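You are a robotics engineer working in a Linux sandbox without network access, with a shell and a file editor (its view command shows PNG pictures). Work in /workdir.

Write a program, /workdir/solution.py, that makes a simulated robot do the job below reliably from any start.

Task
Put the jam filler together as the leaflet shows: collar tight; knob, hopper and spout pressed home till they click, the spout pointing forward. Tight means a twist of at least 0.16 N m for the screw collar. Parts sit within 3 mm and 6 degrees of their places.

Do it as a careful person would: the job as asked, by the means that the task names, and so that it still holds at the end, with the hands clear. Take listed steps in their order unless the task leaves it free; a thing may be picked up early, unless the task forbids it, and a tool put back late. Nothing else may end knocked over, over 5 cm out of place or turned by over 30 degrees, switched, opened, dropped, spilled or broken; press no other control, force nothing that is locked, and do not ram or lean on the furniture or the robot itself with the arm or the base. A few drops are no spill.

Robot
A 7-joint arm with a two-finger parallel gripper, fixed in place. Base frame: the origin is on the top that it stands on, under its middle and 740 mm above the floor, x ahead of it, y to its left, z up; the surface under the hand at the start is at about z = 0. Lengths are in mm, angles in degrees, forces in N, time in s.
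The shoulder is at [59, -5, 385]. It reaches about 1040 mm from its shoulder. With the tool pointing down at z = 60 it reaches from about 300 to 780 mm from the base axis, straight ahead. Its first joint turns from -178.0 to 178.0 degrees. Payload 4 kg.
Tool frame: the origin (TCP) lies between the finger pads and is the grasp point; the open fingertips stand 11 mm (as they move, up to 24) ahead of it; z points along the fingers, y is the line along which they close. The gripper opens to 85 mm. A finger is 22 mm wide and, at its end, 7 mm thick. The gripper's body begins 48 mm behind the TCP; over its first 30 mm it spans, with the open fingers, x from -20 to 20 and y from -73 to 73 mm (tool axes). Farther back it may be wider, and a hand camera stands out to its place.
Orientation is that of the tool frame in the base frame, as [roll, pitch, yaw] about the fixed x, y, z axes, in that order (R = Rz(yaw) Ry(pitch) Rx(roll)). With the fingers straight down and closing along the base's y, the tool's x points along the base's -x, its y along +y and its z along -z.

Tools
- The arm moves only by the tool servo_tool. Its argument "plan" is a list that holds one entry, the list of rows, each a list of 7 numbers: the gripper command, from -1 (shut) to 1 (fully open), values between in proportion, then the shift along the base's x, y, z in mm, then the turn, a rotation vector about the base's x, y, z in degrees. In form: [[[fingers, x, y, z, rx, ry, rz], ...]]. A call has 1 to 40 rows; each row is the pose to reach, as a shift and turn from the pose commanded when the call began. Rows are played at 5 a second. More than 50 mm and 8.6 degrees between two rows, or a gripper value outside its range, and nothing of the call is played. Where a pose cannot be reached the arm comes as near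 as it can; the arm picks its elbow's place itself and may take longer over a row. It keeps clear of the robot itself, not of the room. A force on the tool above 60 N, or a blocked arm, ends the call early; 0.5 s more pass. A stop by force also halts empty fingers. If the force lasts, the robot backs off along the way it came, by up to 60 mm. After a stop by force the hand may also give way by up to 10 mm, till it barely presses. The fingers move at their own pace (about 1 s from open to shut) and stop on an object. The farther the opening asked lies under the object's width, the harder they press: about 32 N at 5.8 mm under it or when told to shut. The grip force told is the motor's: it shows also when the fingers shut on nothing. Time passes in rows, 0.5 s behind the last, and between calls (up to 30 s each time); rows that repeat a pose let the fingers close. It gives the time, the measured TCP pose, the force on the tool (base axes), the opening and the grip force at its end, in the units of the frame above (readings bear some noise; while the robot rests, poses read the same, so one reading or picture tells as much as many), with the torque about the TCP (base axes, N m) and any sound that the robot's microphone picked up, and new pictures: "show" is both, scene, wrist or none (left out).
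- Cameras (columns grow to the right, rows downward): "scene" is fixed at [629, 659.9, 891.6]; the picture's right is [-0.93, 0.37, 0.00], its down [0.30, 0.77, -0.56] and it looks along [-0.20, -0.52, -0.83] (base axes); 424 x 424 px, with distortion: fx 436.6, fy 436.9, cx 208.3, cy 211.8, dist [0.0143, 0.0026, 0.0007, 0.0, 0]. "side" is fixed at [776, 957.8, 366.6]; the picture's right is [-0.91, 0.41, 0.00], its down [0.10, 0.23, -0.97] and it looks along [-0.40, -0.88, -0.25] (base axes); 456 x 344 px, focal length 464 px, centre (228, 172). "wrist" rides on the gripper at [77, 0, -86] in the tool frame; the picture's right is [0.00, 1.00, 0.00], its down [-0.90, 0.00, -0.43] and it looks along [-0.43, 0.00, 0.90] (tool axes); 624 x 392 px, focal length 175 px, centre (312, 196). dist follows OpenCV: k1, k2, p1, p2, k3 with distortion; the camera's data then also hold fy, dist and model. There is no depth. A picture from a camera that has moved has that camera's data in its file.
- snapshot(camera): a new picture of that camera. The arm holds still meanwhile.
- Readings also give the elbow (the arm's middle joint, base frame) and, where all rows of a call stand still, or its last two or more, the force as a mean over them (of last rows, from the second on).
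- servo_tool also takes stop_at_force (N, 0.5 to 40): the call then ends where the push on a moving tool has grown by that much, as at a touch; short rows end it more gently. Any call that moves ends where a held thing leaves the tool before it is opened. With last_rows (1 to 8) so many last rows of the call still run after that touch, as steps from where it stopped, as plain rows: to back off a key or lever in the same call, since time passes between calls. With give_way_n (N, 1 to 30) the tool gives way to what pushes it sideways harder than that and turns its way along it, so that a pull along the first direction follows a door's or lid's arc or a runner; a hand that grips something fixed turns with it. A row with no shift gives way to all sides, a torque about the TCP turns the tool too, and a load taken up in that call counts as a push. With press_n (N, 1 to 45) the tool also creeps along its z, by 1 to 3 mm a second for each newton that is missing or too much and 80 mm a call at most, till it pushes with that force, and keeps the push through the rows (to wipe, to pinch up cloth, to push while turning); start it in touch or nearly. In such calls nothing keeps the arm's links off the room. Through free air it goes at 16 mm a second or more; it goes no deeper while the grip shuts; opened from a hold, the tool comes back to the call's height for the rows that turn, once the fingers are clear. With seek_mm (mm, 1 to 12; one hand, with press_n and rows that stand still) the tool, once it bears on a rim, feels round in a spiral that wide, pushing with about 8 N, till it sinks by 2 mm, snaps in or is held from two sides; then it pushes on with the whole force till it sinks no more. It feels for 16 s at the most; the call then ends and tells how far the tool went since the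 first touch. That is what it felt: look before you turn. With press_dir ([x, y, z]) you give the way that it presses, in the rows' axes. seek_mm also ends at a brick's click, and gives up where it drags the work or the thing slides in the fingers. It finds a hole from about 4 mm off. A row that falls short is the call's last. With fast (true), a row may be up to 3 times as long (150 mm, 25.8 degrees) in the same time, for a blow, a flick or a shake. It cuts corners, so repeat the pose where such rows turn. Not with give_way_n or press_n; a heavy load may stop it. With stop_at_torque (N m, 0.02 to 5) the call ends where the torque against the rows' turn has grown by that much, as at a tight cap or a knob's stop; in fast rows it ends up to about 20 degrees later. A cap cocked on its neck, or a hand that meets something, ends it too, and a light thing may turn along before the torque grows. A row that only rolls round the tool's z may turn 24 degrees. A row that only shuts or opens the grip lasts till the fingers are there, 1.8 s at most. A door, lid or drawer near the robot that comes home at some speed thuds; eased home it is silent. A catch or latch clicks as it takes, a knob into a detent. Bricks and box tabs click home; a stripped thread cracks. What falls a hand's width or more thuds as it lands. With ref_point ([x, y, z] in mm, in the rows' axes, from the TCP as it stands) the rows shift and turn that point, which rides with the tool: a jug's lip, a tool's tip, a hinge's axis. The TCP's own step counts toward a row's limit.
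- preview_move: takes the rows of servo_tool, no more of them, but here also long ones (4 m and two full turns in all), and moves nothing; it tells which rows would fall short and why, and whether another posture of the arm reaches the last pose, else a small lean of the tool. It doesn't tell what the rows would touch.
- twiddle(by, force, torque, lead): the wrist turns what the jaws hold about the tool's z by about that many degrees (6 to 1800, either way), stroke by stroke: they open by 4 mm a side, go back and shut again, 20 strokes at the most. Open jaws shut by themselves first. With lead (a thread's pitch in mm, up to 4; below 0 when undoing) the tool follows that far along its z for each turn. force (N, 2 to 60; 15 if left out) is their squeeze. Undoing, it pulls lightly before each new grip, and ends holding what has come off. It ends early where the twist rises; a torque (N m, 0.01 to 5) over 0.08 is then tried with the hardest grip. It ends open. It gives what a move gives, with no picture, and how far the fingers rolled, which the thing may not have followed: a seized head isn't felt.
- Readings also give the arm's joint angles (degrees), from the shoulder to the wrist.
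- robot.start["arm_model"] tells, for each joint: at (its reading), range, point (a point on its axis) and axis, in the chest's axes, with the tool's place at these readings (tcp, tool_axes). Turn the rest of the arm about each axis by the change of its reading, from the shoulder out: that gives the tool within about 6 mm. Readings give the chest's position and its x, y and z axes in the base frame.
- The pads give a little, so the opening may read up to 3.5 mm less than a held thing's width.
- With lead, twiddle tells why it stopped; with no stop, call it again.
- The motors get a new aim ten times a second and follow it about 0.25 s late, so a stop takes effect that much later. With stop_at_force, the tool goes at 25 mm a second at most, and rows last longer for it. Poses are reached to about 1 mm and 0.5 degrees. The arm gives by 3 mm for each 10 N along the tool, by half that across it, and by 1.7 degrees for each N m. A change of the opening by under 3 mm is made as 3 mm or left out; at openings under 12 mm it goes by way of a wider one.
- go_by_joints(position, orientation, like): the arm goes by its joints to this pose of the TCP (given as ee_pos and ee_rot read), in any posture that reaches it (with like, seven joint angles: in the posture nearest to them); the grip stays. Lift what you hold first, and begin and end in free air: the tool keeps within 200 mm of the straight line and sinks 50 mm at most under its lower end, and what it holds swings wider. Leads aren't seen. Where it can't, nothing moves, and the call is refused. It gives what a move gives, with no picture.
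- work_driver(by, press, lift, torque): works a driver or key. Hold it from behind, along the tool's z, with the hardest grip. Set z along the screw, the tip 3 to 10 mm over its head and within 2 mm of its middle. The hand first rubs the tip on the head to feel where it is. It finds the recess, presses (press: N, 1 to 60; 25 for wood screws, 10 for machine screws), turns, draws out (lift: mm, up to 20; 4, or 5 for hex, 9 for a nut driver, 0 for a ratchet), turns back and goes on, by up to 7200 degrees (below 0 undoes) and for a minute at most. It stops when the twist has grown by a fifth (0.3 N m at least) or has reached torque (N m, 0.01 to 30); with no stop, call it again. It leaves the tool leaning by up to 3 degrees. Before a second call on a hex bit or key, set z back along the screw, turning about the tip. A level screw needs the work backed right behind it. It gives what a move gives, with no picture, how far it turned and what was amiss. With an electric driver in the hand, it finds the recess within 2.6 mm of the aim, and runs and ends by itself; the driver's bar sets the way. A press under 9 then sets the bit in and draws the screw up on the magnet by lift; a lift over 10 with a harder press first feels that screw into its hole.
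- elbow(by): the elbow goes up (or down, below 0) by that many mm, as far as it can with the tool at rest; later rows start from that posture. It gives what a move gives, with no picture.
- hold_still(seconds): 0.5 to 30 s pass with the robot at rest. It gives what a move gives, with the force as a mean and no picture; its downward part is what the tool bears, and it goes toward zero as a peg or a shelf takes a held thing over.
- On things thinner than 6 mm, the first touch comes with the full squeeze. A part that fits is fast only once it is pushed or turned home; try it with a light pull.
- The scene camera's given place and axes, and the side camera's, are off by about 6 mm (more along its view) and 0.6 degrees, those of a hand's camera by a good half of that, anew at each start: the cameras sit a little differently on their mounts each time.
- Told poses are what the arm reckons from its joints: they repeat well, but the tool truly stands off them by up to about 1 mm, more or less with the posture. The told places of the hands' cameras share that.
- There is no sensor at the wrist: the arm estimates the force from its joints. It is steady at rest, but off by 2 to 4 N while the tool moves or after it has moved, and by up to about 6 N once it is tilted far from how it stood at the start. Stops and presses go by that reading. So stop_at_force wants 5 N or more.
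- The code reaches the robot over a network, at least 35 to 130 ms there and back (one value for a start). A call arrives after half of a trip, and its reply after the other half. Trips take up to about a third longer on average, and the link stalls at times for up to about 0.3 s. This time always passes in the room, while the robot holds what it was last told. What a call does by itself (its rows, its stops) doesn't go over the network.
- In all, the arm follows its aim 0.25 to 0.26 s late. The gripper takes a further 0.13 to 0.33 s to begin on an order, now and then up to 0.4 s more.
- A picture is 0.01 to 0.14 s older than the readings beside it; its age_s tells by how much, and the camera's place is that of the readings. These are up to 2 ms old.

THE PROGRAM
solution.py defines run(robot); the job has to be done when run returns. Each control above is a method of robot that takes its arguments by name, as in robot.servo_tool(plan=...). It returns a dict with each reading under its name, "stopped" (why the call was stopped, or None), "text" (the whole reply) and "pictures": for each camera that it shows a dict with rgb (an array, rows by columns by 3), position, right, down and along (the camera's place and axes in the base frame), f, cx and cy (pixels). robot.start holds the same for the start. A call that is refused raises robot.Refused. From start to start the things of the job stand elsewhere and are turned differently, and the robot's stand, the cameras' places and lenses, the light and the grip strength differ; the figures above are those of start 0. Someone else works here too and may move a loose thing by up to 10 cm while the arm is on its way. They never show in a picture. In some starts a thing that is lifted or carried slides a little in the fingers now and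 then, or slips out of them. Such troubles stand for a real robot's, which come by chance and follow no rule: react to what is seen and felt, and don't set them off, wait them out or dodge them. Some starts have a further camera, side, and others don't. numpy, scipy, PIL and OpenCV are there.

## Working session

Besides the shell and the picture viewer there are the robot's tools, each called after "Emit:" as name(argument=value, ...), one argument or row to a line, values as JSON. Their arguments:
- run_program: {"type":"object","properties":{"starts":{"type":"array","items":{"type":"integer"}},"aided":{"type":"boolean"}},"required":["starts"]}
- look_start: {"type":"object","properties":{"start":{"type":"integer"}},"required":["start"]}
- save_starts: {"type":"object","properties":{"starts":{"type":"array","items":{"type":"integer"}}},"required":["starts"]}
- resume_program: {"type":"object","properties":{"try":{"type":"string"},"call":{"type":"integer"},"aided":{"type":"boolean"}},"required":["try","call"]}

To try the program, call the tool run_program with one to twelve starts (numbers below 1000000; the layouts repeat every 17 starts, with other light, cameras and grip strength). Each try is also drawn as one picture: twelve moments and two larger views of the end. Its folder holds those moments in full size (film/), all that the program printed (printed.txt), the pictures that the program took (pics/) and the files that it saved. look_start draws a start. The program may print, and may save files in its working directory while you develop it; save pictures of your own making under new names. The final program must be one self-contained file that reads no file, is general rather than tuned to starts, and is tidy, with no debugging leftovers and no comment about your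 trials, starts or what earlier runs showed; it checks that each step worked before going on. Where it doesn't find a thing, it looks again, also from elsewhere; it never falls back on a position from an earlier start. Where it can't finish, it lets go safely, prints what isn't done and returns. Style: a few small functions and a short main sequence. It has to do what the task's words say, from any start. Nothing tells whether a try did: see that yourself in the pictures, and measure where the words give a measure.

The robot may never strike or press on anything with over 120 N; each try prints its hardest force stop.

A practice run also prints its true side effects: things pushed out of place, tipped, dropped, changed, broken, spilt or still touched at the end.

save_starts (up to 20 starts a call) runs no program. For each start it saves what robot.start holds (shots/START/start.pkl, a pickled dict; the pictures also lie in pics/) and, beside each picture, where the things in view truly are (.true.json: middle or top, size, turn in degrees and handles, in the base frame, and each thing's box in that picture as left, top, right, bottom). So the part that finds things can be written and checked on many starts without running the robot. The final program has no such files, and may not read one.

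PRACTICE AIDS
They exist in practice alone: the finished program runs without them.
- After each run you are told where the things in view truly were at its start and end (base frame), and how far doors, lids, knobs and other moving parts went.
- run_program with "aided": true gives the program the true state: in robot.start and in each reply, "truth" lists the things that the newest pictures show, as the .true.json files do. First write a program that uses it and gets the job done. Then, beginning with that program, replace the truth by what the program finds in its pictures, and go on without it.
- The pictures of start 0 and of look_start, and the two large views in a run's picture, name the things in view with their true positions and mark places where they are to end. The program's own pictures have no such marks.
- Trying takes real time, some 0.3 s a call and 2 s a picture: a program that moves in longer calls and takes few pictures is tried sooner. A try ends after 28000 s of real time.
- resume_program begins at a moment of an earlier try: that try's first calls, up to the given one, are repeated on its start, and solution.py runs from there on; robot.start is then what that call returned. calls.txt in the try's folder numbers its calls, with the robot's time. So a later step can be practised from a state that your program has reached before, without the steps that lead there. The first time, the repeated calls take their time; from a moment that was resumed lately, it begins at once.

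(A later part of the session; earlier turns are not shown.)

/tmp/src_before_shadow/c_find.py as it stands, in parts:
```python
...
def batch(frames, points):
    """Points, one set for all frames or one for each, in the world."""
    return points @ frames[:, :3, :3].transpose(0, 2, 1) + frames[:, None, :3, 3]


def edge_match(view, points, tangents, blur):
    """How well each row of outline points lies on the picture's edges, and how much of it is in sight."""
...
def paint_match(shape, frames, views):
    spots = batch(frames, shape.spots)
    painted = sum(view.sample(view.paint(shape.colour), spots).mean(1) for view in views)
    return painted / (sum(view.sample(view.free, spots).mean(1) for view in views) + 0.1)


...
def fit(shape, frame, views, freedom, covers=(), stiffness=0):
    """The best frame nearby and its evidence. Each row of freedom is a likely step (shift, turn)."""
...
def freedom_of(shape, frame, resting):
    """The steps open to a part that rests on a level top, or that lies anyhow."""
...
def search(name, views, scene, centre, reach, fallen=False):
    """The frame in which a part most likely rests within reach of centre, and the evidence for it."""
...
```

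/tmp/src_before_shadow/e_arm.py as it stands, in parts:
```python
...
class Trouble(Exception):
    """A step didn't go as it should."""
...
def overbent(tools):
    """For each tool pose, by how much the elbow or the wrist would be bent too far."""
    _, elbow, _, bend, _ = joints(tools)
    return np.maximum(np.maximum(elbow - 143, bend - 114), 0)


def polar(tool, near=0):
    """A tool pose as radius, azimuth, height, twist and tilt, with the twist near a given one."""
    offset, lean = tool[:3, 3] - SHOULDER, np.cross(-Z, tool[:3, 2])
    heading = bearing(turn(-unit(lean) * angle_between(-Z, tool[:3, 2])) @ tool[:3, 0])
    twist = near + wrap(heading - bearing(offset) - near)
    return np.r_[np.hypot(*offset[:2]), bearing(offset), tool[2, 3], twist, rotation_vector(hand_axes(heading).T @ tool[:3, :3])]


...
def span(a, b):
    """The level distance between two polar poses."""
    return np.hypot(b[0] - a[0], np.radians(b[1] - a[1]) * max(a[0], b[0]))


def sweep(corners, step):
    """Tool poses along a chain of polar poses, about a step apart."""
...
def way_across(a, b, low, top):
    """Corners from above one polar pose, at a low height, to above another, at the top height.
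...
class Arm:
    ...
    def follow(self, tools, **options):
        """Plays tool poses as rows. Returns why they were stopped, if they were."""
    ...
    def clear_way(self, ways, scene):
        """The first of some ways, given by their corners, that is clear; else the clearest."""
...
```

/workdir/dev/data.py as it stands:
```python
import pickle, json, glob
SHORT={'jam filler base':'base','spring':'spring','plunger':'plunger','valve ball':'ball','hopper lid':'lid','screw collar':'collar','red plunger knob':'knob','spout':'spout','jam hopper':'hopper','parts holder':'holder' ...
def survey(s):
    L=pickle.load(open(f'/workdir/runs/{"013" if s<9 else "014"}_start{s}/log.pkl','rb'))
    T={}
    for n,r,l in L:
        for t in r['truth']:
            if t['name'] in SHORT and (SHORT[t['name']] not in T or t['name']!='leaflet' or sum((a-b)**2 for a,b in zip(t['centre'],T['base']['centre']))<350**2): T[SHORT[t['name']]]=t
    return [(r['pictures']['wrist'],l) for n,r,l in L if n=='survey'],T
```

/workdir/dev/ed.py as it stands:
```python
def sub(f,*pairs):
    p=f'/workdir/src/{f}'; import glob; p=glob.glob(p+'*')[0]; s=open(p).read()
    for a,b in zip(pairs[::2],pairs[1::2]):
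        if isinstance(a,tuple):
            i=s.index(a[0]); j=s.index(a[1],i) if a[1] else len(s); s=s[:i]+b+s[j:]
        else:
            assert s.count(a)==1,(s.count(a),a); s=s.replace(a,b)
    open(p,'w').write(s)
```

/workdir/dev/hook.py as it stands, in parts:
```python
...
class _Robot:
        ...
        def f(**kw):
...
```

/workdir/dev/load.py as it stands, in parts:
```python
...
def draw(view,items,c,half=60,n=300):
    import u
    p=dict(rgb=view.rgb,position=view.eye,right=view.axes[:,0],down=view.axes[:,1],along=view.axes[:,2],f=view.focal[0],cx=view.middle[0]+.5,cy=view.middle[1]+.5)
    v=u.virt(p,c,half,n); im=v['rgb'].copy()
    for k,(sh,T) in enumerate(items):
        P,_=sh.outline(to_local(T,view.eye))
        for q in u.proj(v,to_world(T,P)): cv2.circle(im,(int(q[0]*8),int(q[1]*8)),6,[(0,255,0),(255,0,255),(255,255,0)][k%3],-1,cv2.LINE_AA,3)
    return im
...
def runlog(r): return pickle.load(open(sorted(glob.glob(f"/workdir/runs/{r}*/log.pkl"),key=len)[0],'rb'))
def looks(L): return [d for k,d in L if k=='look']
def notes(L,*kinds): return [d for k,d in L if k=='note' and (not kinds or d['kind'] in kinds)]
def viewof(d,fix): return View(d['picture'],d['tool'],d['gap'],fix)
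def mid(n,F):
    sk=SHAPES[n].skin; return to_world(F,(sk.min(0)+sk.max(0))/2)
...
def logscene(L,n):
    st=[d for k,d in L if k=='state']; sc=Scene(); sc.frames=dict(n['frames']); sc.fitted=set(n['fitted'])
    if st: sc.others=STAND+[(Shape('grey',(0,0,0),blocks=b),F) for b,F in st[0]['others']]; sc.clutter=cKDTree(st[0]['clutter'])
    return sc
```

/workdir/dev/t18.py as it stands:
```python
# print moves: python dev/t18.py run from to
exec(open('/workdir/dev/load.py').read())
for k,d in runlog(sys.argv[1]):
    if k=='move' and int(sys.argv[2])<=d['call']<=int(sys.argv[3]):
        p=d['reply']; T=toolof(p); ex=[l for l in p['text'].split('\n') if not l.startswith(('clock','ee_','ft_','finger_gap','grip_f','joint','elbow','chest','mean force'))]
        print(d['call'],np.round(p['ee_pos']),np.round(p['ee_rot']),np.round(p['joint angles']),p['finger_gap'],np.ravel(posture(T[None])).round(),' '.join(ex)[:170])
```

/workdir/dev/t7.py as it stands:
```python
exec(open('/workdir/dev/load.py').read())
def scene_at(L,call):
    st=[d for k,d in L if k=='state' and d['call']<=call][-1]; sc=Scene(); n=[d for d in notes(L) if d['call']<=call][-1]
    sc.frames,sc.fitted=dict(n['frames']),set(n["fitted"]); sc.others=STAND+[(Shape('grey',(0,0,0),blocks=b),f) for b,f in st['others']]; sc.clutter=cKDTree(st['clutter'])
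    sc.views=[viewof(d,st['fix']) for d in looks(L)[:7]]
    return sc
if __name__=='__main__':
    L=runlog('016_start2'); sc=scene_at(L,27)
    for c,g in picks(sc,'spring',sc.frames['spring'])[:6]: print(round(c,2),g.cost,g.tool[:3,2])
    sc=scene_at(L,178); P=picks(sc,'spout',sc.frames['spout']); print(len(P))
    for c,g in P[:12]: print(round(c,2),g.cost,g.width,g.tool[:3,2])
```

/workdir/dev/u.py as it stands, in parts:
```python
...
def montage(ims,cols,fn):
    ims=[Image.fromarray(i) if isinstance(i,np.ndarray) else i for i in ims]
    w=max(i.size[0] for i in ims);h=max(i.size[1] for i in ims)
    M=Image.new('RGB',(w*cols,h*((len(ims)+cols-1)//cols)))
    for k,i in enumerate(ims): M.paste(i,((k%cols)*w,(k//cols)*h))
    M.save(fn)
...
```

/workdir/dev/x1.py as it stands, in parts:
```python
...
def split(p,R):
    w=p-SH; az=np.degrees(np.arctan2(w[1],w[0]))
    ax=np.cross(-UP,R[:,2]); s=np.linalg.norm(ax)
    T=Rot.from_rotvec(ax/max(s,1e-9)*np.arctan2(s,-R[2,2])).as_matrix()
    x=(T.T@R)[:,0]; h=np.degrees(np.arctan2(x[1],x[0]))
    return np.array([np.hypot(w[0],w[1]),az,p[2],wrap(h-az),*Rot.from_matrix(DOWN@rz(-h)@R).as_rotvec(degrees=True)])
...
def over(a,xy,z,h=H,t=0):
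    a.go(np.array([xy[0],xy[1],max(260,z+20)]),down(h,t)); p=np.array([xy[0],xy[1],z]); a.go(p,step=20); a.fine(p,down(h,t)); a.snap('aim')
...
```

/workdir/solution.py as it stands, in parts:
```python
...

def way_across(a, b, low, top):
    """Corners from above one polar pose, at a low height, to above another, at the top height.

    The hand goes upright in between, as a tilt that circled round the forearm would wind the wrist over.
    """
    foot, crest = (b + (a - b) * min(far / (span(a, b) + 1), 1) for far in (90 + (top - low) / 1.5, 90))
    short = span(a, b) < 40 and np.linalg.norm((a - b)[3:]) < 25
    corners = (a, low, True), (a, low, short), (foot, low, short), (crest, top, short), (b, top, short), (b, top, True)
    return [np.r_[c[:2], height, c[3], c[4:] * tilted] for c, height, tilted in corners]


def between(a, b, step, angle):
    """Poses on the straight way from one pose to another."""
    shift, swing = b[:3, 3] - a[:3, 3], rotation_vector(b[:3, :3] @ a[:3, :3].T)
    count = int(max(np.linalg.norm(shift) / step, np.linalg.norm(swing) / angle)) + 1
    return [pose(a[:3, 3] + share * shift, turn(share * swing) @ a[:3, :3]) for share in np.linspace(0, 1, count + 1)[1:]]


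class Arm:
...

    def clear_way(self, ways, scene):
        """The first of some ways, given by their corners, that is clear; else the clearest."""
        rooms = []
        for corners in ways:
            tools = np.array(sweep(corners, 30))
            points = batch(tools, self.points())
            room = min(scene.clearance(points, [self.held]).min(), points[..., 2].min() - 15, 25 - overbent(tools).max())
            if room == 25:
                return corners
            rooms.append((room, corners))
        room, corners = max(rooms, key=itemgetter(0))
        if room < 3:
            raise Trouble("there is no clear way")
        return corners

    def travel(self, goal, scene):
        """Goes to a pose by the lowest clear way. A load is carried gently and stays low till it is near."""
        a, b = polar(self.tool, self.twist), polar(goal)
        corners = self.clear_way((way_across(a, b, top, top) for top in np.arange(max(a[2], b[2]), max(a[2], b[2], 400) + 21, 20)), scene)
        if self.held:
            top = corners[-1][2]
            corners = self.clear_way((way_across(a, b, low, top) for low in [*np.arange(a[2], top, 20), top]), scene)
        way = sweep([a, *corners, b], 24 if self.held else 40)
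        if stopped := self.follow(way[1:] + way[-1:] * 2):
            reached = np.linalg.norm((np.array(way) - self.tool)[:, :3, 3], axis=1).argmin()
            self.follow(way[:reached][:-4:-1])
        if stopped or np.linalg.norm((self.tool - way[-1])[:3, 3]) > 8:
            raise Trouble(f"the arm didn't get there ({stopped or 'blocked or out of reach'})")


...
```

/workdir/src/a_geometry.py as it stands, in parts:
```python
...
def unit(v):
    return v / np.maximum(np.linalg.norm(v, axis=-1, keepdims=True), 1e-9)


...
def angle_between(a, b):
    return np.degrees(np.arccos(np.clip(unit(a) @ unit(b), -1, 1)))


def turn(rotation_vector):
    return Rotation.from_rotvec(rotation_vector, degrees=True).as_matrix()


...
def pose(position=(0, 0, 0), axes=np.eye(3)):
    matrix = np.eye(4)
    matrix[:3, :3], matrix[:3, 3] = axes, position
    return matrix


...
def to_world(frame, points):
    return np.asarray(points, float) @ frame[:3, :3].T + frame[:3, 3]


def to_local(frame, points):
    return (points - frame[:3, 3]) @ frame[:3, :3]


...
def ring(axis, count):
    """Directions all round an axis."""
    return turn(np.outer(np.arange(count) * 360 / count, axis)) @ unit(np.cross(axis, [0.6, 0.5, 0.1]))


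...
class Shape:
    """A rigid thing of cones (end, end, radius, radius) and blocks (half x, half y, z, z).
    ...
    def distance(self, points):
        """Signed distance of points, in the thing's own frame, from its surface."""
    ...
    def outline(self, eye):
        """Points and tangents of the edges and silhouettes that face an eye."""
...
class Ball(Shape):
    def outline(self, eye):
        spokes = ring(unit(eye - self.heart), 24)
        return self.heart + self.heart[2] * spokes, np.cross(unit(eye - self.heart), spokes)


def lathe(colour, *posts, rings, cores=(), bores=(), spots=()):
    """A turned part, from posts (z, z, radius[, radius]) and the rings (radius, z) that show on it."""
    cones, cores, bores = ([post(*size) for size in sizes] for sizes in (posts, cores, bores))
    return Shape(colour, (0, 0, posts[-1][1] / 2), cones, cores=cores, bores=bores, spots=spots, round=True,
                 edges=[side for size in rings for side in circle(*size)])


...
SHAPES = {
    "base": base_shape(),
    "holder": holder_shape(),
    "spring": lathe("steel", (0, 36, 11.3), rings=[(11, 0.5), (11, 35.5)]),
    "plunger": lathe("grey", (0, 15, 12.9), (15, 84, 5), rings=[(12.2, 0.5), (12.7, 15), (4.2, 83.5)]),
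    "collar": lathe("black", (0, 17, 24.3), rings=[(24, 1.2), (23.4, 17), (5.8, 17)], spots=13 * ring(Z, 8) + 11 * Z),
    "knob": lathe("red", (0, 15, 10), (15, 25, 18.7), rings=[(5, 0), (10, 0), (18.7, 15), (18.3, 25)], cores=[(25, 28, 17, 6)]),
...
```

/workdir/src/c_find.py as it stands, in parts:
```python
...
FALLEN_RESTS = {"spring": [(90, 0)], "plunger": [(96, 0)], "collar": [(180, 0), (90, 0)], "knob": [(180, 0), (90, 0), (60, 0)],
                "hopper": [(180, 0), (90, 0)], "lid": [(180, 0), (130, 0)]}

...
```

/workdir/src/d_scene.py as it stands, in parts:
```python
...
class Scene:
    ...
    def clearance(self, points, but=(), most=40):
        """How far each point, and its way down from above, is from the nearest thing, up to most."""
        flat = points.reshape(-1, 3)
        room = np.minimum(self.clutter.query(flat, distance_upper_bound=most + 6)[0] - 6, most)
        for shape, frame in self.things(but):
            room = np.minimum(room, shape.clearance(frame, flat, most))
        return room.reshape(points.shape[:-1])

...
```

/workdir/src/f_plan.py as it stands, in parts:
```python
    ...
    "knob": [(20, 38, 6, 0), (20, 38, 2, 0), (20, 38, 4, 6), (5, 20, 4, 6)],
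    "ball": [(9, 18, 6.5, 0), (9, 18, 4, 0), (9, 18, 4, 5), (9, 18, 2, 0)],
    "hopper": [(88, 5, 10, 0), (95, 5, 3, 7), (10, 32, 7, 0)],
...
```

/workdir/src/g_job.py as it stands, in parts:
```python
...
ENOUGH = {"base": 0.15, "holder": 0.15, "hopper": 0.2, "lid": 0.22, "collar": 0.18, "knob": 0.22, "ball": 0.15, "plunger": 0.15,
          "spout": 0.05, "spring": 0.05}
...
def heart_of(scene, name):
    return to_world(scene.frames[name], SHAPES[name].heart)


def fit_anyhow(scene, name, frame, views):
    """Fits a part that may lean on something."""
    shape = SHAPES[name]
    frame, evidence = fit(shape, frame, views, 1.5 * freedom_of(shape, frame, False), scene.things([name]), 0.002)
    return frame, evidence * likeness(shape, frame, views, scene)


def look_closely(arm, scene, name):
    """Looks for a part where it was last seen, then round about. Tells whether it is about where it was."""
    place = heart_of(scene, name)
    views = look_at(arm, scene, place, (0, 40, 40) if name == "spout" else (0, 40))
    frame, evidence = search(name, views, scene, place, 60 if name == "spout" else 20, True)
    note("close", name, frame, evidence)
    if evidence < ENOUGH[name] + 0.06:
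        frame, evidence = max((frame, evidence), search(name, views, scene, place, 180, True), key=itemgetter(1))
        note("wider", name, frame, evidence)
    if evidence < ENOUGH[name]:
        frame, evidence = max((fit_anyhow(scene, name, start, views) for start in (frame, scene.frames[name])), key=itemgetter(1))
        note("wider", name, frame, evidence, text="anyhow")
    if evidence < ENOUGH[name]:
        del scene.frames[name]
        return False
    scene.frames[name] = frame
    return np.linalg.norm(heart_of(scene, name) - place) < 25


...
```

```bash
cd /workdir && f(){ grep -v 's refit\|s push\|s twiddle' runs/029_start$1/trace.txt | sed -n "$2" | cut -c1-120; }; f 23 '/install collar/,/install knob/p' | grep -v lower;  f 23 '/install hopper/,$p' | grep -v "survey\|wider"; echo; f 25 '/install ball/,/install lid/p' | head -40
```

```text
--- 126 install collar
130 467s close collar 0.50 err [ 1.5 -0.  -0.5] tilt 0/0 
130 468s plan collar 7.11  tilt 0 width 48.8 rank 0.5
133 473s hover collar 0.52 err [ 1.4  0.  -0.5] tilt 0/0 d [-0.1  0.   0. ] 
143      * ['heard: thud'] None [423.0, 64.7, 236.0] 60.2
DROPPED collar from [423.  65. 207.]
collar: the collar left the fingers
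150 499s close collar 0.26 err [ 0.2  1.5 -8.5] tilt 0/21 
150 500s plan collar 11.91  tilt 30 width 48.8 rank 0.5
153 507s hover collar 0.21 err [ 4.6 -4.5 -8.5] tilt 0/21 d [ 4.3 -6.1  0. ] 
163 525s held collar 0.22 err [-0.9  2.5 -3.1] tilt 2/22 d [0.2 0.  4.9] 48.0
165 530s held collar 0.24 err [-0.1  1.9 -3.5] tilt 0/20 d [-0.  -0.1  0. ] 48.0
213 623s held collar 0.22 err [-0.8  2.  -3.2] tilt 0/20 d [-0. -0. -0.] 48.0
215 628s held collar 0.23 err [-0.   1.5 -3.1] tilt 0/19 d [ 0.1 -0.2  0.1] 48.0
collar: the collar doesn't go in
300 772s close collar 0.51 err [ 1.5 -0.  -0.5] tilt 0/0 
300 773s plan collar 6.84  tilt 0 width 48.8 rank 0.5
303 778s hover collar 0.45 err [ 1.7  0.1 -0.5] tilt 0/0 d [0.2 0.1 0. ] 
313 792s held collar 0.40 err [ 1.2  0.9 -0.4] tilt 0/0 d [ 0.1  0.  -0.1] 48.3
315 795s held collar 0.40 err [ 1.2  1.  -0.2] tilt 0/0 d [ 0.2 -0.  -0.1] 48.3
326 818s seated collar 0.51 err [ 0.9 -0.  -0.6] tilt 0/0 d [-0.4 -0.8  0.6] paint 0.95
346 961s seated collar 0.48 err [ 1.1 -0.2 -0.5] tilt 0/0 d [-0.4 -0.5 -0.4] paint 0.95
--- 346 install knob
--- 503 install hopper
507 1304s close hopper 0.38 err [ 1.8 -0.   0. ] tilt 0/0 
507 1305s plan hopper 2.77  tilt 0 width 5 rank 0.0
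510 1310s hover hopper 0.44 err [ 1.5 -0.5  0. ] tilt 0/0 d [-0.3 -0.5  0. ] 
520      * ['heard: thud'] None [615.9, 109.0, 216.5] 16.6
DROPPED hopper from [659. 103. 115.]
hopper: the hopper left the fingers
527 1337s close hopper 0.08 err [ 77.8 -54.7   3.5] tilt 90/71 
hopper: the hopper wasn't found
hopper: the hopper wasn't found
759 1903s close hopper 0.14 err [ 5.3 -0.1  3.5] tilt 90/71 
759 1915s aside hopper 11.64  width 5 rank 0.5 z 0.2
762 1927s hover hopper 0.32 err [-0.8  0.6  0.8] tilt 75/71 d [0.3 0.6 0. ] 
779 1972s close hopper 0.42 err [0.7 0.1 0. ] tilt 0/0 
779 1973s plan hopper 2.95  tilt 0 width 5 rank 0.0
782 1979s hover hopper 0.41 err [0.9 0.9 0. ] tilt 0/0 d [0.3 0.8 0. ] 
792 1999s held hopper 0.29 err [ 0.3  1.8 -1.7] tilt 0/0 d [ 1.3  1.4 -2. ] 4.5
794 2003s held hopper 0.38 err [ 0.4  1.9 -2. ] tilt 0/0 d [0.2 0.4 0.1] 4.5
799 2013s lower hopper -0.84  False [-0.4  1.1] [-1.4, -0.5, -1.0]
805 2027s seated hopper 0.45 err [ 1.4  0.7 -0.2] tilt 0/0 d [-0.4 -0.4  0.6] paint 0.95
814      * ['heard: snap'] None [527.5, 59.8, 111.1] 0.0
819 2054s seated hopper 0.47 err [ 1.2 -0.6 -0. ] tilt 0/0 d [-0.7 -0.8 -0.2] paint 0.95
--- 819 install lid
823 2064s close lid 0.39 err [1.5 0.6 0. ] tilt 0/0 
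823 2065s plan lid 3.26  tilt 0 width 23.7 rank 0.0
826 2070s hover lid 0.42 err [1.5 0.5 0. ] tilt 0/0 d [ 0. -0.  0.] 
836      * ['heard: thud'] None [411.6, 204.9, 241.5] 35.8
DROPPED lid from [411. 205. 200.]
lid: the lid left the fingers
843 2095s close lid 0.39 err [1.3 0.2 0. ] tilt 0/0 
843 2095s plan lid 3.19  tilt 0 width 23.7 rank 0.0
846 2099s hover lid 0.44 err [ 1.3 -0.7  0. ] tilt 0/0 d [-0.  -0.9  0. ] 
856 2111s held lid 0.39 err [ 0.3 -0.7  0.4] tilt 0/0 d [ 0.2  0.2 -0. ] 23.7
858 2114s held lid 0.40 err [1.1 0.  0.1] tilt 0/0 d [ 0.2  0.3 -0. ] 23.7
863 2120s lower lid -0.06  True [-0.1 -0.1] [1.9, -1.4, 1.3]
869 2130s seated lid 0.41 err [ 1.9  0.5 -0.5] tilt 0/0 d [-0.1  0.1 -0.7] paint 0.95
The jam filler is put together.

--- 295 install ball
299 862s close ball 0.46 err [-1.6 -1.7  0. ] tilt 0/0 
299 863s plan ball 8.93  tilt 15 width 18 rank 0.5
302 867s hover ball 0.49 err [-1.5 -1.4  0. ] tilt 0/0 d [0.2 0.4 0. ] 
312      * ['heard: thud'] None [268.5, 707.1, 148.7] 29.9
DROPPED ball from [266. 711. 121.]
ball: the ball left the fingers
319 891s close ball 0.53 err [-1.5 -0.9  0. ] tilt 0/21 
319 891s plan ball 10.62  tilt 15 width 18 rank 1.5
322 897s hover ball 0.55 err [-1.4 -0.9  0. ] tilt 0/21 d [0.1 0.  0. ] 
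ball: the fingers closed to 0.0 mm on the ball
334 917s close ball 0.54 err [-2.2 -1.1  0. ] tilt 0/83 
334 918s plan ball 10.61  tilt 15 width 18 rank 1.5
337 923s hover ball 0.54 err [-2.2 -0.8  0. ] tilt 0/83 d [0.1 0.3 0. ] 
ball: the fingers closed to 0.0 mm on the ball
349 944s close ball 0.00 err [-20.1 166.5   0. ] tilt 0/99 
349 944s wider ball 0.00 err [-20.1 166.5   0. ] tilt 0/99 
349 945s wider ball 0.00 err [-16.2 164.3  -7. ] tilt 6/99 anyhow
363 968s survey ball 0.35 err [-2.7 -1.2  0. ] tilt 0/99 
367 980s close ball 0.35 err [-2.1 -0.5  0. ] tilt 0/99 
367 981s plan ball 9.43  tilt 15 width 18 rank 0.5
370 987s hover ball 0.49 err [-1.7 -0.9  0. ] tilt 0/99 d [ 0.4 -0.4  0. ] 
380 1003s held ball 0.41 err [-0.7  0.7 -0.3] tilt 0/95 d [-0.  -0.4 -0. ] 18.0
382 1006s held ball 0.32 err [-0.5  0.6 -0.3] tilt 0/95 d [ 0.1 -0.3  0.1] 18.0
385 1011s lower ball -3.61  False [0.5 0.4] [-0.1, -0.3, 3.8]
389 1020s seated ball 0.55 err [-1.7 -1.5 -0.2] tilt 0/94 d [-0.3 -0.9  0.1] paint 0.91
--- 389 install hopper
393 1031s close hopper 0.40 err [-2. -1.  0.] tilt 0/0 
393 1042s aside hopper 12.40  width 5 rank 0.5 z -0.4
396 1053s hover hopper 0.43 err [-0.9 -0.1  0. ] tilt 0/0 d [1.2 0.9 0. ] 
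413 1099s close hopper 0.36 err [-2.2 -0.4  0. ] tilt 0/0 
413 1100s plan hopper 3.09  tilt 0 width 5 rank 0.0
416 1105s hover hopper 0.36 err [-2.5 -0.2  0. ] tilt 0/0 d [-0.3  0.2  0. ] 
426      * ['heard: thud'] None [274.7, 462.8, 217.5] 16.9
DROPPED hopper from [264. 421. 115.]
hopper: the hopper left the fingers
433 1131s close hopper 0.06 err [52.8 36.5  6.5] tilt 90/61 
433 1134s wider hopper 0.10 err [ 12.6 175.5   6.5] tilt 90/61 
433 1135s wider hopper 0.16 err [ 14.5 175.4   7.4] tilt 94/61 anyhow
447 1164s survey hopper 0.09 err [207.8 301.2   6.5] tilt 90/61 
```

```bash
cd /workdir && cat > dev/t30.py <<'E'
# real slips: where and how
exec(open('/workdir/dev/load.py').read())
n=0
for r in sorted(glob.glob('/workdir/runs/'+sys.argv[1])):
    try: L=pickle.load(open(r+'/log.pkl','rb'))
    except Exception: continue
    n+=1; last=None; k0=None
    for i,(k,d) in enumerate(L):
        if k=='note' and d['kind'] in('plan','aside'): plan=d
        if k=='note' and d['kind']=='hover': k0=i
        if k=='move' and 'left the tool' in (d['reply']['stopped'] or ''):
            mv=[e for kk,e in L[k0:i+1] if kk=='move']; g=[e for e in mv if e['reply']['grip_force']>10]; 
            g=g[0] if g else mv[0]
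            t=[e for kk,e in L[i:] if kk=='note' and e['kind']=='close']; nm=plan['name']; t=t[0]['truth'][nm] if t else None
            print(r[-12:],nm,plan['kind'],'gap',g['reply']['finger_gap'],'moved',(np.array(d['reply']['ee_pos'])-g['reply']['ee_pos']).round(),'after',round(d['reply']['clock']-g['reply']['clock'],1),'s; lands tilt',t and t['tilt'],'away',t and np.hypot(*(np.array(t['centre'])-d['reply']['ee_pos'])[:2]).round())
print(n,'runs')
E
python dev/t30.py '02[0-8]_*'; python dev/t18.py 029_start19 474 486 | cut -c1-140
```

```text
s/020_start0 knob plan gap 37.3 moved [ -0.  -1. 187.] after 2.9 s; lands tilt 180 away 72.0
s/021_start5 knob plan gap 37.2 moved [128. 171. 221.] after 4.2 s; lands tilt 0 away 51.0
s/021_start5 knob plan gap 37.2 moved [ 0.  1. 31.] after 1.4 s; lands tilt 0 away 1.0
s/022_start7 spout plan gap 22.8 moved [-127. -172.   68.] after 33.6 s; lands tilt 90 away 13.0
s/023_start0 spout aside gap 0.0 moved [0. 0. 0.] after 0.0 s; lands tilt 90 away 36.0
s/023_start5 plunger plan gap 10.0 moved [ 0.  0. 32.] after 2.6 s; lands tilt 0 away 3.0
s/023_start7 spout plan gap 22.8 moved [-123. -163.  203.] after 131.7 s; lands tilt 90 away 86.0
s/024_start0 knob plan gap 37.3 moved [  0.   0. 217.] after 4.4 s; lands tilt None away None
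s/025_start0 spout plan gap 22.7 moved [ 0.  0. 32.] after 3.1 s; lands tilt 90 away 33.0
/025_start16 spout plan gap 23.2 moved [-0.  0. 33.] after 2.8 s; lands tilt None away None
s/025_start2 spout plan gap 22.7 moved [  0.  -0. 134.] after 4.6 s; lands tilt 90 away 42.0
s/027_start0 spout aside gap 14.0 moved [-0.  0. 32.] after 2.8 s; lands tilt 90 away 38.0
/027_start18 plunger plan gap 10.1 moved [-10.  16.  86.] after 4.6 s; lands tilt 96 away 88.0
/028_start29 spout aside gap 22.8 moved [ 0. -1. 31.] after 2.9 s; lands tilt 90 away 28.0
44 runs
474 [ 217. -232.  311.] [ 180.    0. -138.] [-122.   32.  -93.  121.   35.   66. -125.] 38.0 [-82.  20.] 
476 [ 264. -450.  172.] [-180.    0.  -65.] [-103.   71.  -81.   93.   71.   80.  -52.] 38.0 [ 0. 47.] 
478 [ 123. -564.   95.] [-180.   -0.  -66.] [-114.   81.  -77.   78.   78.   79.  -27.] 38.0 [18. 62.] 
480 [ 123. -564.   95.] [-180.   -0.  -66.] [-114.   81.  -77.   78.   78.   79.  -27.] 46.0 [18. 62.] 
481 [ 123. -564.  166.] [-180.   -0.  -66.] [-115.   75.  -80.   76.   73.   84.  -26.] 46.0 [18. 59.] 
482 [ 123. -564.  166.] [-180.   -0.  -66.] [-115.   75.  -80.   76.   73.   84.  -26.] 54.0 [18. 59.] 
483 [ 123. -564.  230.] [-180.   -0.  -66.] [-114.   70.  -83.   73.   68.   89.  -23.] 54.0 [18. 50.] 
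484 [ 123. -564.  230.] [-180.   -0.  -66.] [-114.   70.  -83.   73.   68.   89.  -23.] 61.9 [18. 50.] 
485 [ 123. -564.  240.] [-180.   -0.  -66.] [-114.   69.  -84.   72.   68.   91.  -23.] 61.9 [18. 49.] 
486 [ 123. -564.  240.] [-180.   -0.  -66.] [-114.   69.  -84.   72.   68.   91.  -23.] 69.9 [18. 49.] 
```

```bash
cd /workdir && python - <<'E'
exec(open('/workdir/dev/load.py').read())
L=runlog('029_start19'); fix=[d for k,d in L if k=='state'][0]['fix']
ims=[]
for d in looks(L):
    if d['call'] in (124,126,129,140,142,145,155,166):
        ims.append(np.clip(255*(draw(viewof(d,fix),[],np.array(d['truth']['collar']['centre']),40,300)/255.)**.6,0,255).astype(np.uint8))
montage(ims,4,'dev/m.png')
E
```

```text
(no output)
```

View /workdir/dev/m.png

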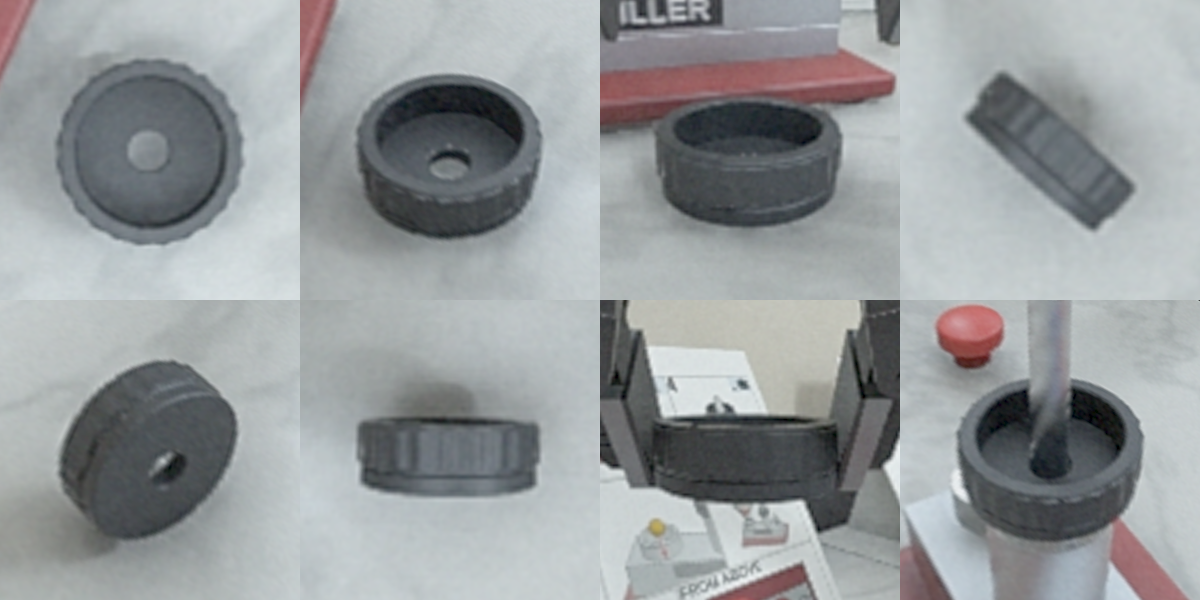

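```bash
cd /workdir && python - <<'E'
exec(open('/workdir/dev/ed.py').read())
sub('a_','''rings=[(24, 1.2), (23.4, 17), (5.8, 17)], spots=13 * ring(Z, 8) + 11 * Z),''',
 '''rings=[(24, 1.2), (19, 0), (23.4, 17), (5.8, 17)], bores=[(-20, 14, 19)],
                    spots=13 * ring(Z, 8) + 11 * Z),''')
sub('c_','"hopper": [(180, 0), (90, 0)]','"hopper": [(180, 0), (90, 0), (61, 0)]')
sub('f_','(9, 18, 4, 5), (9, 18, 2, 0)]','(9, 18, 4, 5)]')
sub('e_',('def way_across','def between'),'''def way_across(a, b, low, top, inward):
    """Corners from above one polar pose, at a low height, to above another, at the top height, drawn inward halfway.

    The hand goes upright in between, as a tilt that circled round the forearm would wind the wrist over.
    """
    foot, crest = (b + (a - b) * min(far / (span(a, b) + 1), 1) for far in (90 + (top - low) / 1.5, 90))
    half = np.r_[max((a[0] + foot[0]) / 2 - inward, min(a[0], foot[0], 330)), (a + foot)[1:] / 2]
    short = span(a, b) < 40 and np.linalg.norm((a - b)[3:]) < 25
    corners = (a, low, True), (a, low, short), (half, low, short), (foot, low, short), (crest, top, short), (b, top, short), (b, top, True)
    return [np.r_[c[:2], height, c[3], c[4:] * tilted] for c, height, tilted in corners]


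''',
('    def clear_way(','        if stopped := self.follow(way[1:]'),'''    def clear_way(self, a, b, choices, scene):
        """The first of some choices (low, top, inward) that gives a clear way across; else the clearest."""
        rooms = []
        for choice in choices:
            tools = np.array(sweep(way_across(a, b, *choice), 30))
            points = batch(tools, self.points())
            rooms.append(min(scene.clearance(points, [self.held]).min(), points[..., 2].min() - 15, 25 - overbent(tools).max()))
            if rooms[-1] == 25:
                break
        if max(rooms) < 3:
            raise Trouble("there is no clear way")
        return choices[np.argmax(rooms)]

    def travel(self, goal, scene):
        """Goes to a pose by the lowest clear way. A load is carried gently and stays low till it is near."""
        a, b = polar(self.tool, self.twist), polar(goal)
        tops = np.arange(max(a[2], b[2]), max(a[2], b[2], 400) + 21, 20)
        low, top, inward = self.clear_way(a, b, [(top, top, inward) for inward in (0, 120, 300) for top in tops], scene)
        if self.held:
            low, top, inward = self.clear_way(a, b, [(low, top, inward) for low in [*np.arange(a[2], top, 20), top]], scene)
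        way = sweep([a, *way_across(a, b, low, top, inward), b], 24 if self.held else 40)
''')
sub('g_','''    if evidence < ENOUGH[name]:
        frame, evidence = max((fit_anyhow(scene, name, start, views) for start in (frame, scene.frames[name])), key=itemgetter(1))
''','''    leaning = max((fit_anyhow(scene, name, start, views) for start in (frame, scene.frames[name])), key=itemgetter(1))
    if leaning[1] > 1.3 * evidence or evidence < ENOUGH[name]:
        frame, evidence = leaning
''')
E
cat > dev/t31.py <<'E'
# redo the logged close looks
exec(open('/workdir/dev/t7.py').read().split("if __name__")[0])
names=sys.argv[1].split(',')
for r in sys.argv[2:]:
    L=runlog(r); fix=[d for k,d in L if k=='state'][0]['fix']
    for n in notes(L,'close'):
        name=n['name']
        if name not in names or name not in n['frames']: continue
        sc=logscene(L,n); V=[viewof(d,fix) for d in looks(L) if d['call']<=n['call']][-3 if name=='spout' else -2:]; t=n['truth'].get(name)
        place=heart_of(sc,name); F,e=search(name,V,sc,place,60 if name=='spout' else 20,True)
        if e<ENOUGH[name]+.06: F,e=max((F,e),search(name,V,sc,place,180,True),key=itemgetter(1))
        G,g=max((fit_anyhow(sc,name,s,V) for s in (F,sc.frames[name])),key=itemgetter(1))
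        d=lambda F:f"{np.linalg.norm(mid(name,F)-t['centre']):.1f} t{angle_between(F[:3,2],Z):.0f}"
        print(r[-11:],n['call'],name,f"true t{t['tilt']} was {n['value']:.2f} | {e:.2f} {d(F)} | {g:.2f} {d(G)} x{g/(e+1e-6):.2f}",flush=True)
E
export OMP_NUM_THREADS=1 OPENBLAS_NUM_THREADS=1; (timeout 570 python dev/t31.py collar,hopper 029_start19 029_start23 029_start25 029_start28 > /tmp/a.txt 2>&1 & timeout 570 python dev/t31.py spring,plunger,collar,knob,ball,hopper,lid 028_start13 028_start18 028_start24 028_start26 028_start29 027_start21 027_start22 027_start16 025_start10 025_start11 > /tmp/b.txt 2>&1; wait); cat /tmp/a.txt; awk '{x=substr($NF,2)+0; if (x>1.12) print; n++} END{print n}' /tmp/b.txt; grep collar /tmp/b.txt
```

```text
029_start19 106 collar true t0 was 0.50 | 0.46 1.7 t0 | 0.46 1.8 t2 x1.00
029_start19 126 collar true t180 was 0.40 | 0.38 0.8 t180 | 0.43 0.7 t176 x1.13
029_start19 142 collar true t90 was 0.34 | 0.35 0.3 t90 | 0.41 0.8 t88 x1.16
029_start23 130 collar true t0 was 0.50 | 0.47 1.6 t0 | 0.47 1.6 t0 x1.00
029_start23 150 collar true t21 was 0.26 | 0.25 8.6 t0 | 0.45 1.9 t21 x1.84
029_start23 300 collar true t0 was 0.51 | 0.47 1.6 t0 | 0.47 1.5 t0 x1.00
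029_start23 507 hopper true t0 was 0.38 | 0.38 1.8 t0 | 0.42 1.8 t0 x1.09
029_start23 527 hopper true t71 was 0.08 | 0.19 169.4 t90 | 0.17 170.7 t91 x0.92
029_start23 759 hopper true t71 was 0.14 | 0.14 6.4 t90 | 0.24 1.4 t75 x1.68
029_start23 779 hopper true t0 was 0.42 | 0.42 0.7 t0 | 0.45 0.9 t0 x1.07
029_start25 115 collar true t0 was 0.45 | 0.41 2.4 t0 | 0.44 2.7 t3 x1.05
029_start25 134 collar true t0 was 0.39 | 0.39 2.2 t0 | 0.43 2.5 t3 x1.09
029_start25 393 hopper true t0 was 0.40 | 0.40 2.2 t0 | 0.42 2.4 t1 x1.04
029_start25 413 hopper true t0 was 0.36 | 0.36 2.2 t0 | 0.38 2.7 t1 x1.08
029_start25 433 hopper true t61 was 0.06 | 0.14 3.4 t61 | 0.24 1.9 t61 x1.75
029_start28 147 collar true t0 was 0.42 | 0.38 2.6 t0 | 0.45 2.8 t4 x1.18
029_start28 167 collar true t0 was 0.44 | 0.41 2.8 t0 | 0.44 3.0 t1 x1.07
029_start28 379 hopper true t0 was 0.44 | 0.44 2.4 t0 | 0.45 2.0 t1 x1.01
029_start28 399 hopper true t61 was 0.08 | 0.19 1067.6 t90 | 0.24 1065.2 t89 x1.25
029_start28 403 hopper true t61 was 0.10 | 0.13 1098.0 t0 | 0.13 1096.9 t2 x0.98
028_start18 33 spring true t0 was 0.21 | 0.21 2.3 t0 | 0.28 3.7 t5 x1.37
028_start18 91 collar true t0 was 0.46 | 0.43 1.8 t0 | 0.49 2.8 t3 x1.14
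028_start24 33 spring true t0 was 0.27 | 0.27 2.1 t0 | 0.33 1.9 t5 x1.21
028_start24 59 plunger true t0 was 0.32 | 0.32 1.4 t0 | 0.37 0.8 t1 x1.16
028_start24 139 knob true t0 was 0.45 | 0.45 1.5 t0 | 0.53 2.1 t4 x1.17
028_start26 76 plunger true t0 was 0.31 | 0.31 0.5 t0 | 0.38 2.1 t2 x1.23
028_start29 311 hopper true t0 was 0.28 | 0.28 10.1 t0 | 0.40 0.8 t1 x1.46
027_start21 27 spring true t0 was 0.18 | 0.18 0.3 t0 | 0.26 2.1 t8 x1.40
027_start21 55 plunger true t0 was 0.26 | 0.27 2.2 t0 | 0.35 1.8 t2 x1.30
027_start16 64 plunger true t0 was 0.31 | 0.29 1.9 t0 | 0.34 1.9 t2 x1.15
025_start10 27 spring true t0 was 0.26 | 0.26 2.0 t0 | 0.33 3.2 t3 x1.25
025_start11 27 spring true t0 was 0.21 | 0.21 0.8 t0 | 0.27 1.7 t3 x1.28
025_start11 55 plunger true t0 was 0.28 | 0.24 2.0 t0 | 0.32 3.6 t2 x1.31
80
028_start13 91 collar true t0 was 0.50 | 0.47 1.1 t0 | 0.47 1.3 t0 x1.00
028_start18 91 collar true t0 was 0.46 | 0.43 1.8 t0 | 0.49 2.8 t3 x1.14
028_start24 89 collar true t0 was 0.50 | 0.48 0.9 t0 | 0.50 1.2 t1 x1.04
028_start26 106 collar true t0 was 0.49 | 0.45 1.3 t0 | 0.46 1.4 t1 x1.01
028_start29 138 collar true t0 was 0.48 | 0.44 0.8 t0 | 0.45 1.0 t0 x1.01
027_start21 85 collar true t0 was 0.46 | 0.43 1.4 t0 | 0.45 2.0 t2 x1.04
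027_start22 89 collar true t0 was 0.48 | 0.45 2.3 t0 | 0.45 2.4 t0 x1.02
027_start16 94 collar true t0 was 0.52 | 0.48 1.5 t0 | 0.48 1.6 t1 x1.00
025_start10 84 collar true t0 was 0.47 | 0.44 2.0 t0 | 0.45 2.2 t0 x1.03
025_start11 84 collar true t0 was 0.47 | 0.44 0.9 t0 | 0.43 2.2 t4 x0.98
```

```bash
cd /workdir && python - <<'E'
exec(open('/workdir/dev/t7.py').read().split("if __name__")[0])
ims=[]
for r,call,name in (('029_start25',433,'hopper'),('029_start23',759,'hopper'),('029_start28',399,'hopper'),('029_start19',142,'collar')):
    L=runlog(r); fix=[d for k,d in L if k=='state'][0]['fix']; n=[n for n in notes(L,'close') if n['call']==call][0]
    sc=logscene(L,n); V=[viewof(d,fix) for d in looks(L) if d['call']<=n['call']][-2:]
    F,e=search(name,V,sc,heart_of(sc,name),180,True); G,g=fit_anyhow(sc,name,F,V)
    print(e,g,paint_match(SHAPES[name],G[None],V),fit(SHAPES[name],G,V,freedom_of(SHAPES[name],G,False)/3)[1])
    if name=='collar':
        H=G@pose((0,0,17),turn(180*X)); print('flipped',fit_anyhow(sc,name,H,V)[1], 'same as logged',G[:3,2]@n['frame'][:3,2])
    for v in V: ims.append(draw(v,[(SHAPES[name],G)],mid(name,G),90 if name=='hopper' else 40,300))
montage(ims,4,'dev/m.png')
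E
```

```text
0.13696681942320368 0.2391096644938481 [0.95] 0.25284016982946456
0.1427002766357775 0.2392066338025571 [0.95] 0.2861808302665407
0.18867630405422034 0.23643923026574554 [0.91] 0.26369290823661334
0.35138273871283515 0.4081326256434042 [0.95] 0.42886819387021186
flipped 0.36583617805741236 same as logged -0.9988162230011357
```

View /workdir/dev/m.png

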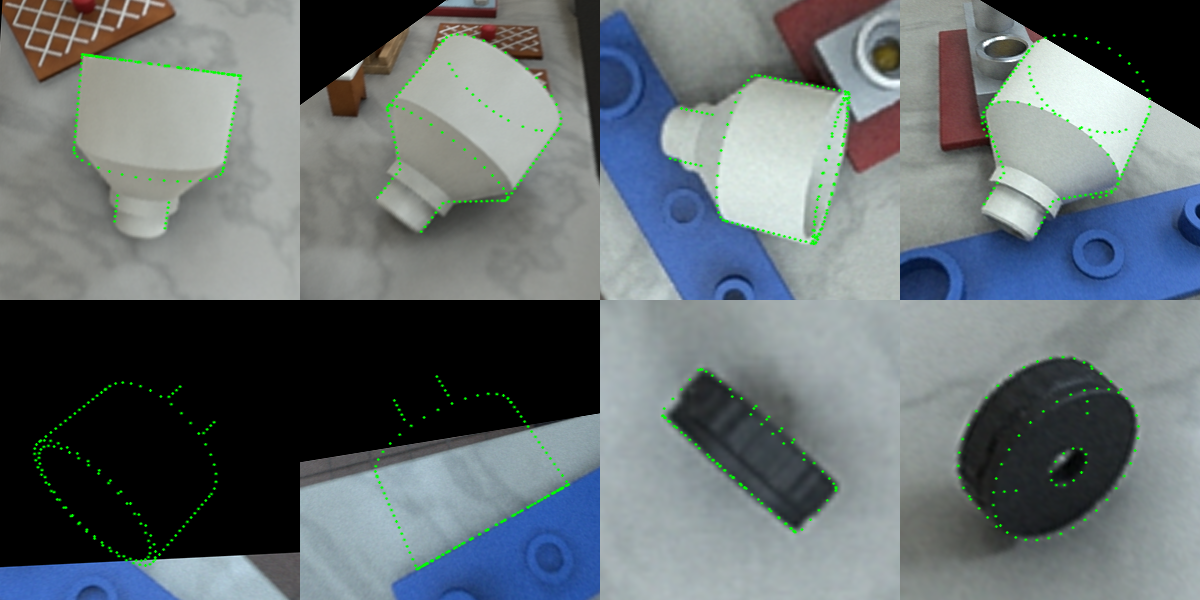

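```bash
cd /workdir && python - <<'E'
exec(open('/workdir/dev/t7.py').read().split("if __name__")[0])
old=SHAPES['hopper']
def mk(p):
    rs,zf,rf,zc,rc,zs,ro=p
    return lathe("grey",(0,zf,rs),(zf,zc,rf),(zc,zs,rc,ro),(zs,100,ro),rings=[(rs-.5,0),(rf,zf),(ro,100),(41,100),(ro,zs)],bores=[(46,150,41)],spots=32*ring(Z,10)+65*Z)
Shape.hides=lambda self,points,eye:(self.distance(points+np.arange(1.5,130,2.6)[:,None,None]*unit(eye-points))<-0.4).any(0)
D=[]
for r,call in (('029_start25',433),('029_start23',759),('029_start23',779),('029_start25',413)):
    L=runlog(r); fix=[d for k,d in L if k=='state'][0]['fix']; n=[n for n in notes(L,'close') if n['call']==call][0]
    sc=logscene(L,n); V=[viewof(d,fix) for d in looks(L) if d['call']<=n['call']][-2:]
    F,e=search('hopper',V,sc,heart_of(sc,'hopper'),180,True); G,g=fit_anyhow(sc,'hopper',F,V); D.append([G,V])
p=np.array([16,15,21,19,19,44,44.5])
def score(sh):
    s=0
    for G,V in D:
        for v in V:
            P,T=sh.outline(to_local(G,v.eye)); m,f=edge_match(v,to_world(G,P)[None],(T@G[:3,:3].T)[None],.6); s+=m[0]/(f[0]+.15)
    return s/8
for it in range(3):
    for d in D: d[0]=fit(mk(p),d[0],d[1],freedom_of(old,d[0],False)/3)[0]
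    for i in range(len(p)):
        c=[(score(mk(p+np.eye(7)[i]*x)),x) for x in (-2,-1,-.5,0,.5,1,2)]; p[i]+=max(c)[1]
    print(p,score(mk(p)),score(old))
montage([draw(v,[(mk(p),G)],mid('hopper',G),70,400) for G,V in D[:3] for v in V],3,'dev/m.png')
E
```

```text
[16.5 15.5 21.  17.  20.  45.  44. ] 0.35707952980284163 0.34315577243410056
[16.  16.  20.5 17.  20.  44.5 44. ] 0.36646282758557713 0.3403965442956393
[15.5 16.  20.5 17.  20.  44.5 44. ] 0.36673877126396454 0.33959445934275073/workdir/src/a_geometry.py:142: RuntimeWarning: invalid value encountered in divide
  along = (points - a) @ (b - a) / length
```

View /workdir/dev/m.png

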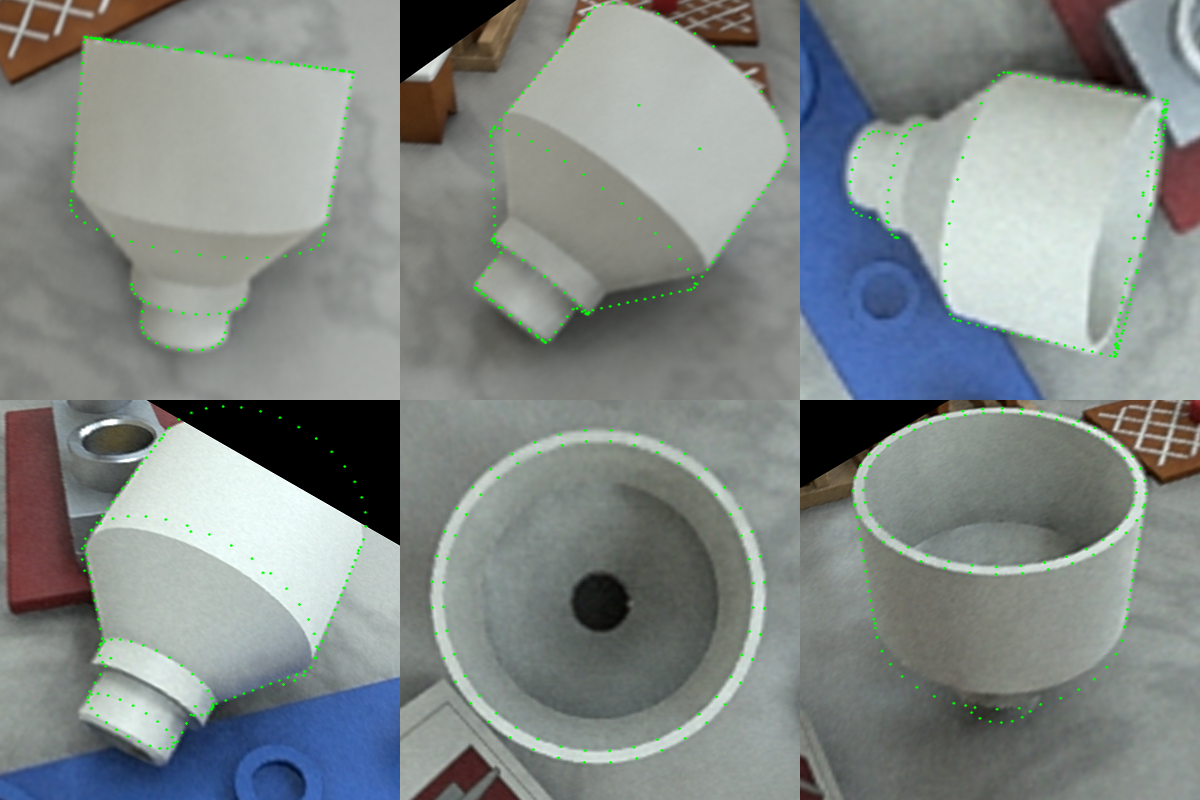

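```bash
cd /workdir && python - <<'E'
exec(open('/workdir/dev/t7.py').read().split("if __name__")[0])
old=SHAPES['hopper']
def mk(p):
    rs,zf,rf,zc,rc,zs,ro=p
    return lathe("grey",(0,zf,rs),(zf,zc,rf),(zc,zs,rc,ro),(zs,100,ro),rings=[(rs-.5,0),(rf,zf),(ro,100),(41,100),(ro,zs)],bores=[(zs,150,41)],spots=32*ring(Z,10)+65*Z)
Shape.hides=lambda self,points,eye:(self.distance(points+np.arange(1.5,130,2.6)[:,None,None]*unit(eye-points))<-0.4).any(0)
p=np.array([16,15,21,22,21,52,44.5]); SHAPES['hopper']=mk(p)
D=[]
for r,call in (('029_start25',433),('029_start23',759),('029_start23',779),('029_start25',413)):
    L=runlog(r); fix=[d for k,d in L if k=='state'][0]['fix']; n=[n for n in notes(L,'close') if n['call']==call][0]
    sc=logscene(L,n); V=[viewof(d,fix) for d in looks(L) if d['call']<=n['call']][-2:]
    F,e=search('hopper',V,sc,heart_of(sc,'hopper'),180,True); G,g=fit_anyhow(sc,'hopper',F,V); D.append([G,V]); print(e,g,angle_between(G[:3,2],Z))
def score(sh):
    s=0
    for G,V in D:
        for v in V:
            P,T=sh.outline(to_local(G,v.eye)); m,f=edge_match(v,to_world(G,P)[None],(T@G[:3,:3].T)[None],.6); s+=m[0]/(f[0]+.15)
    return s/8
for it in range(3):
    for d in D: d[0]=fit(mk(p),d[0],d[1],freedom_of(old,d[0],False)/3)[0]
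    for i in range(len(p)):
        c=[(score(mk(p+np.eye(7)[i]*x)),x) for x in (-2,-1,-.5,0,.5,1,2)]; p[i]+=max(c)[1]
    print(p,score(mk(p)),score(old),[angle_between(G[:3,2],Z).round() for G,V in D])
montage([draw(v,[(mk(p),G)],mid('hopper',G),70,300) for G,V in D[:3] for v in V],6,'dev/m.png')
E
```

```text
0.24858548748016793 0.319067509616569 60.67372340080424
0.15816251599278314 0.3438124944145945 69.84393640375052
0.4195041537076875 0.44097641009714683 0.27313414467269
0.36573791634456504 0.38564164210112994 0.49487180447300055
[16.  16.  21.  24.  20.5 51.5 44. ] 0.408762703980327 0.35734852126002853 [np.float64(61.0), np.float64(70.0), np.float64(0.0), np.float64(0.0)]
[15.5 16.5 20.5 24.5 21.  51.5 44. ] 0.4194965575602725 0.3521010220429273 [np.float64(61.0), np.float64(71.0), np.float64(0.0), np.float64(0.0)]
[15.5 16.5 20.5 25.  21.  51.5 44. ] 0.41989397796420425 0.35120098893670904 [np.float64(61.0), np.float64(71.0), np.float64(0.0), np.float64(0.0)]
```

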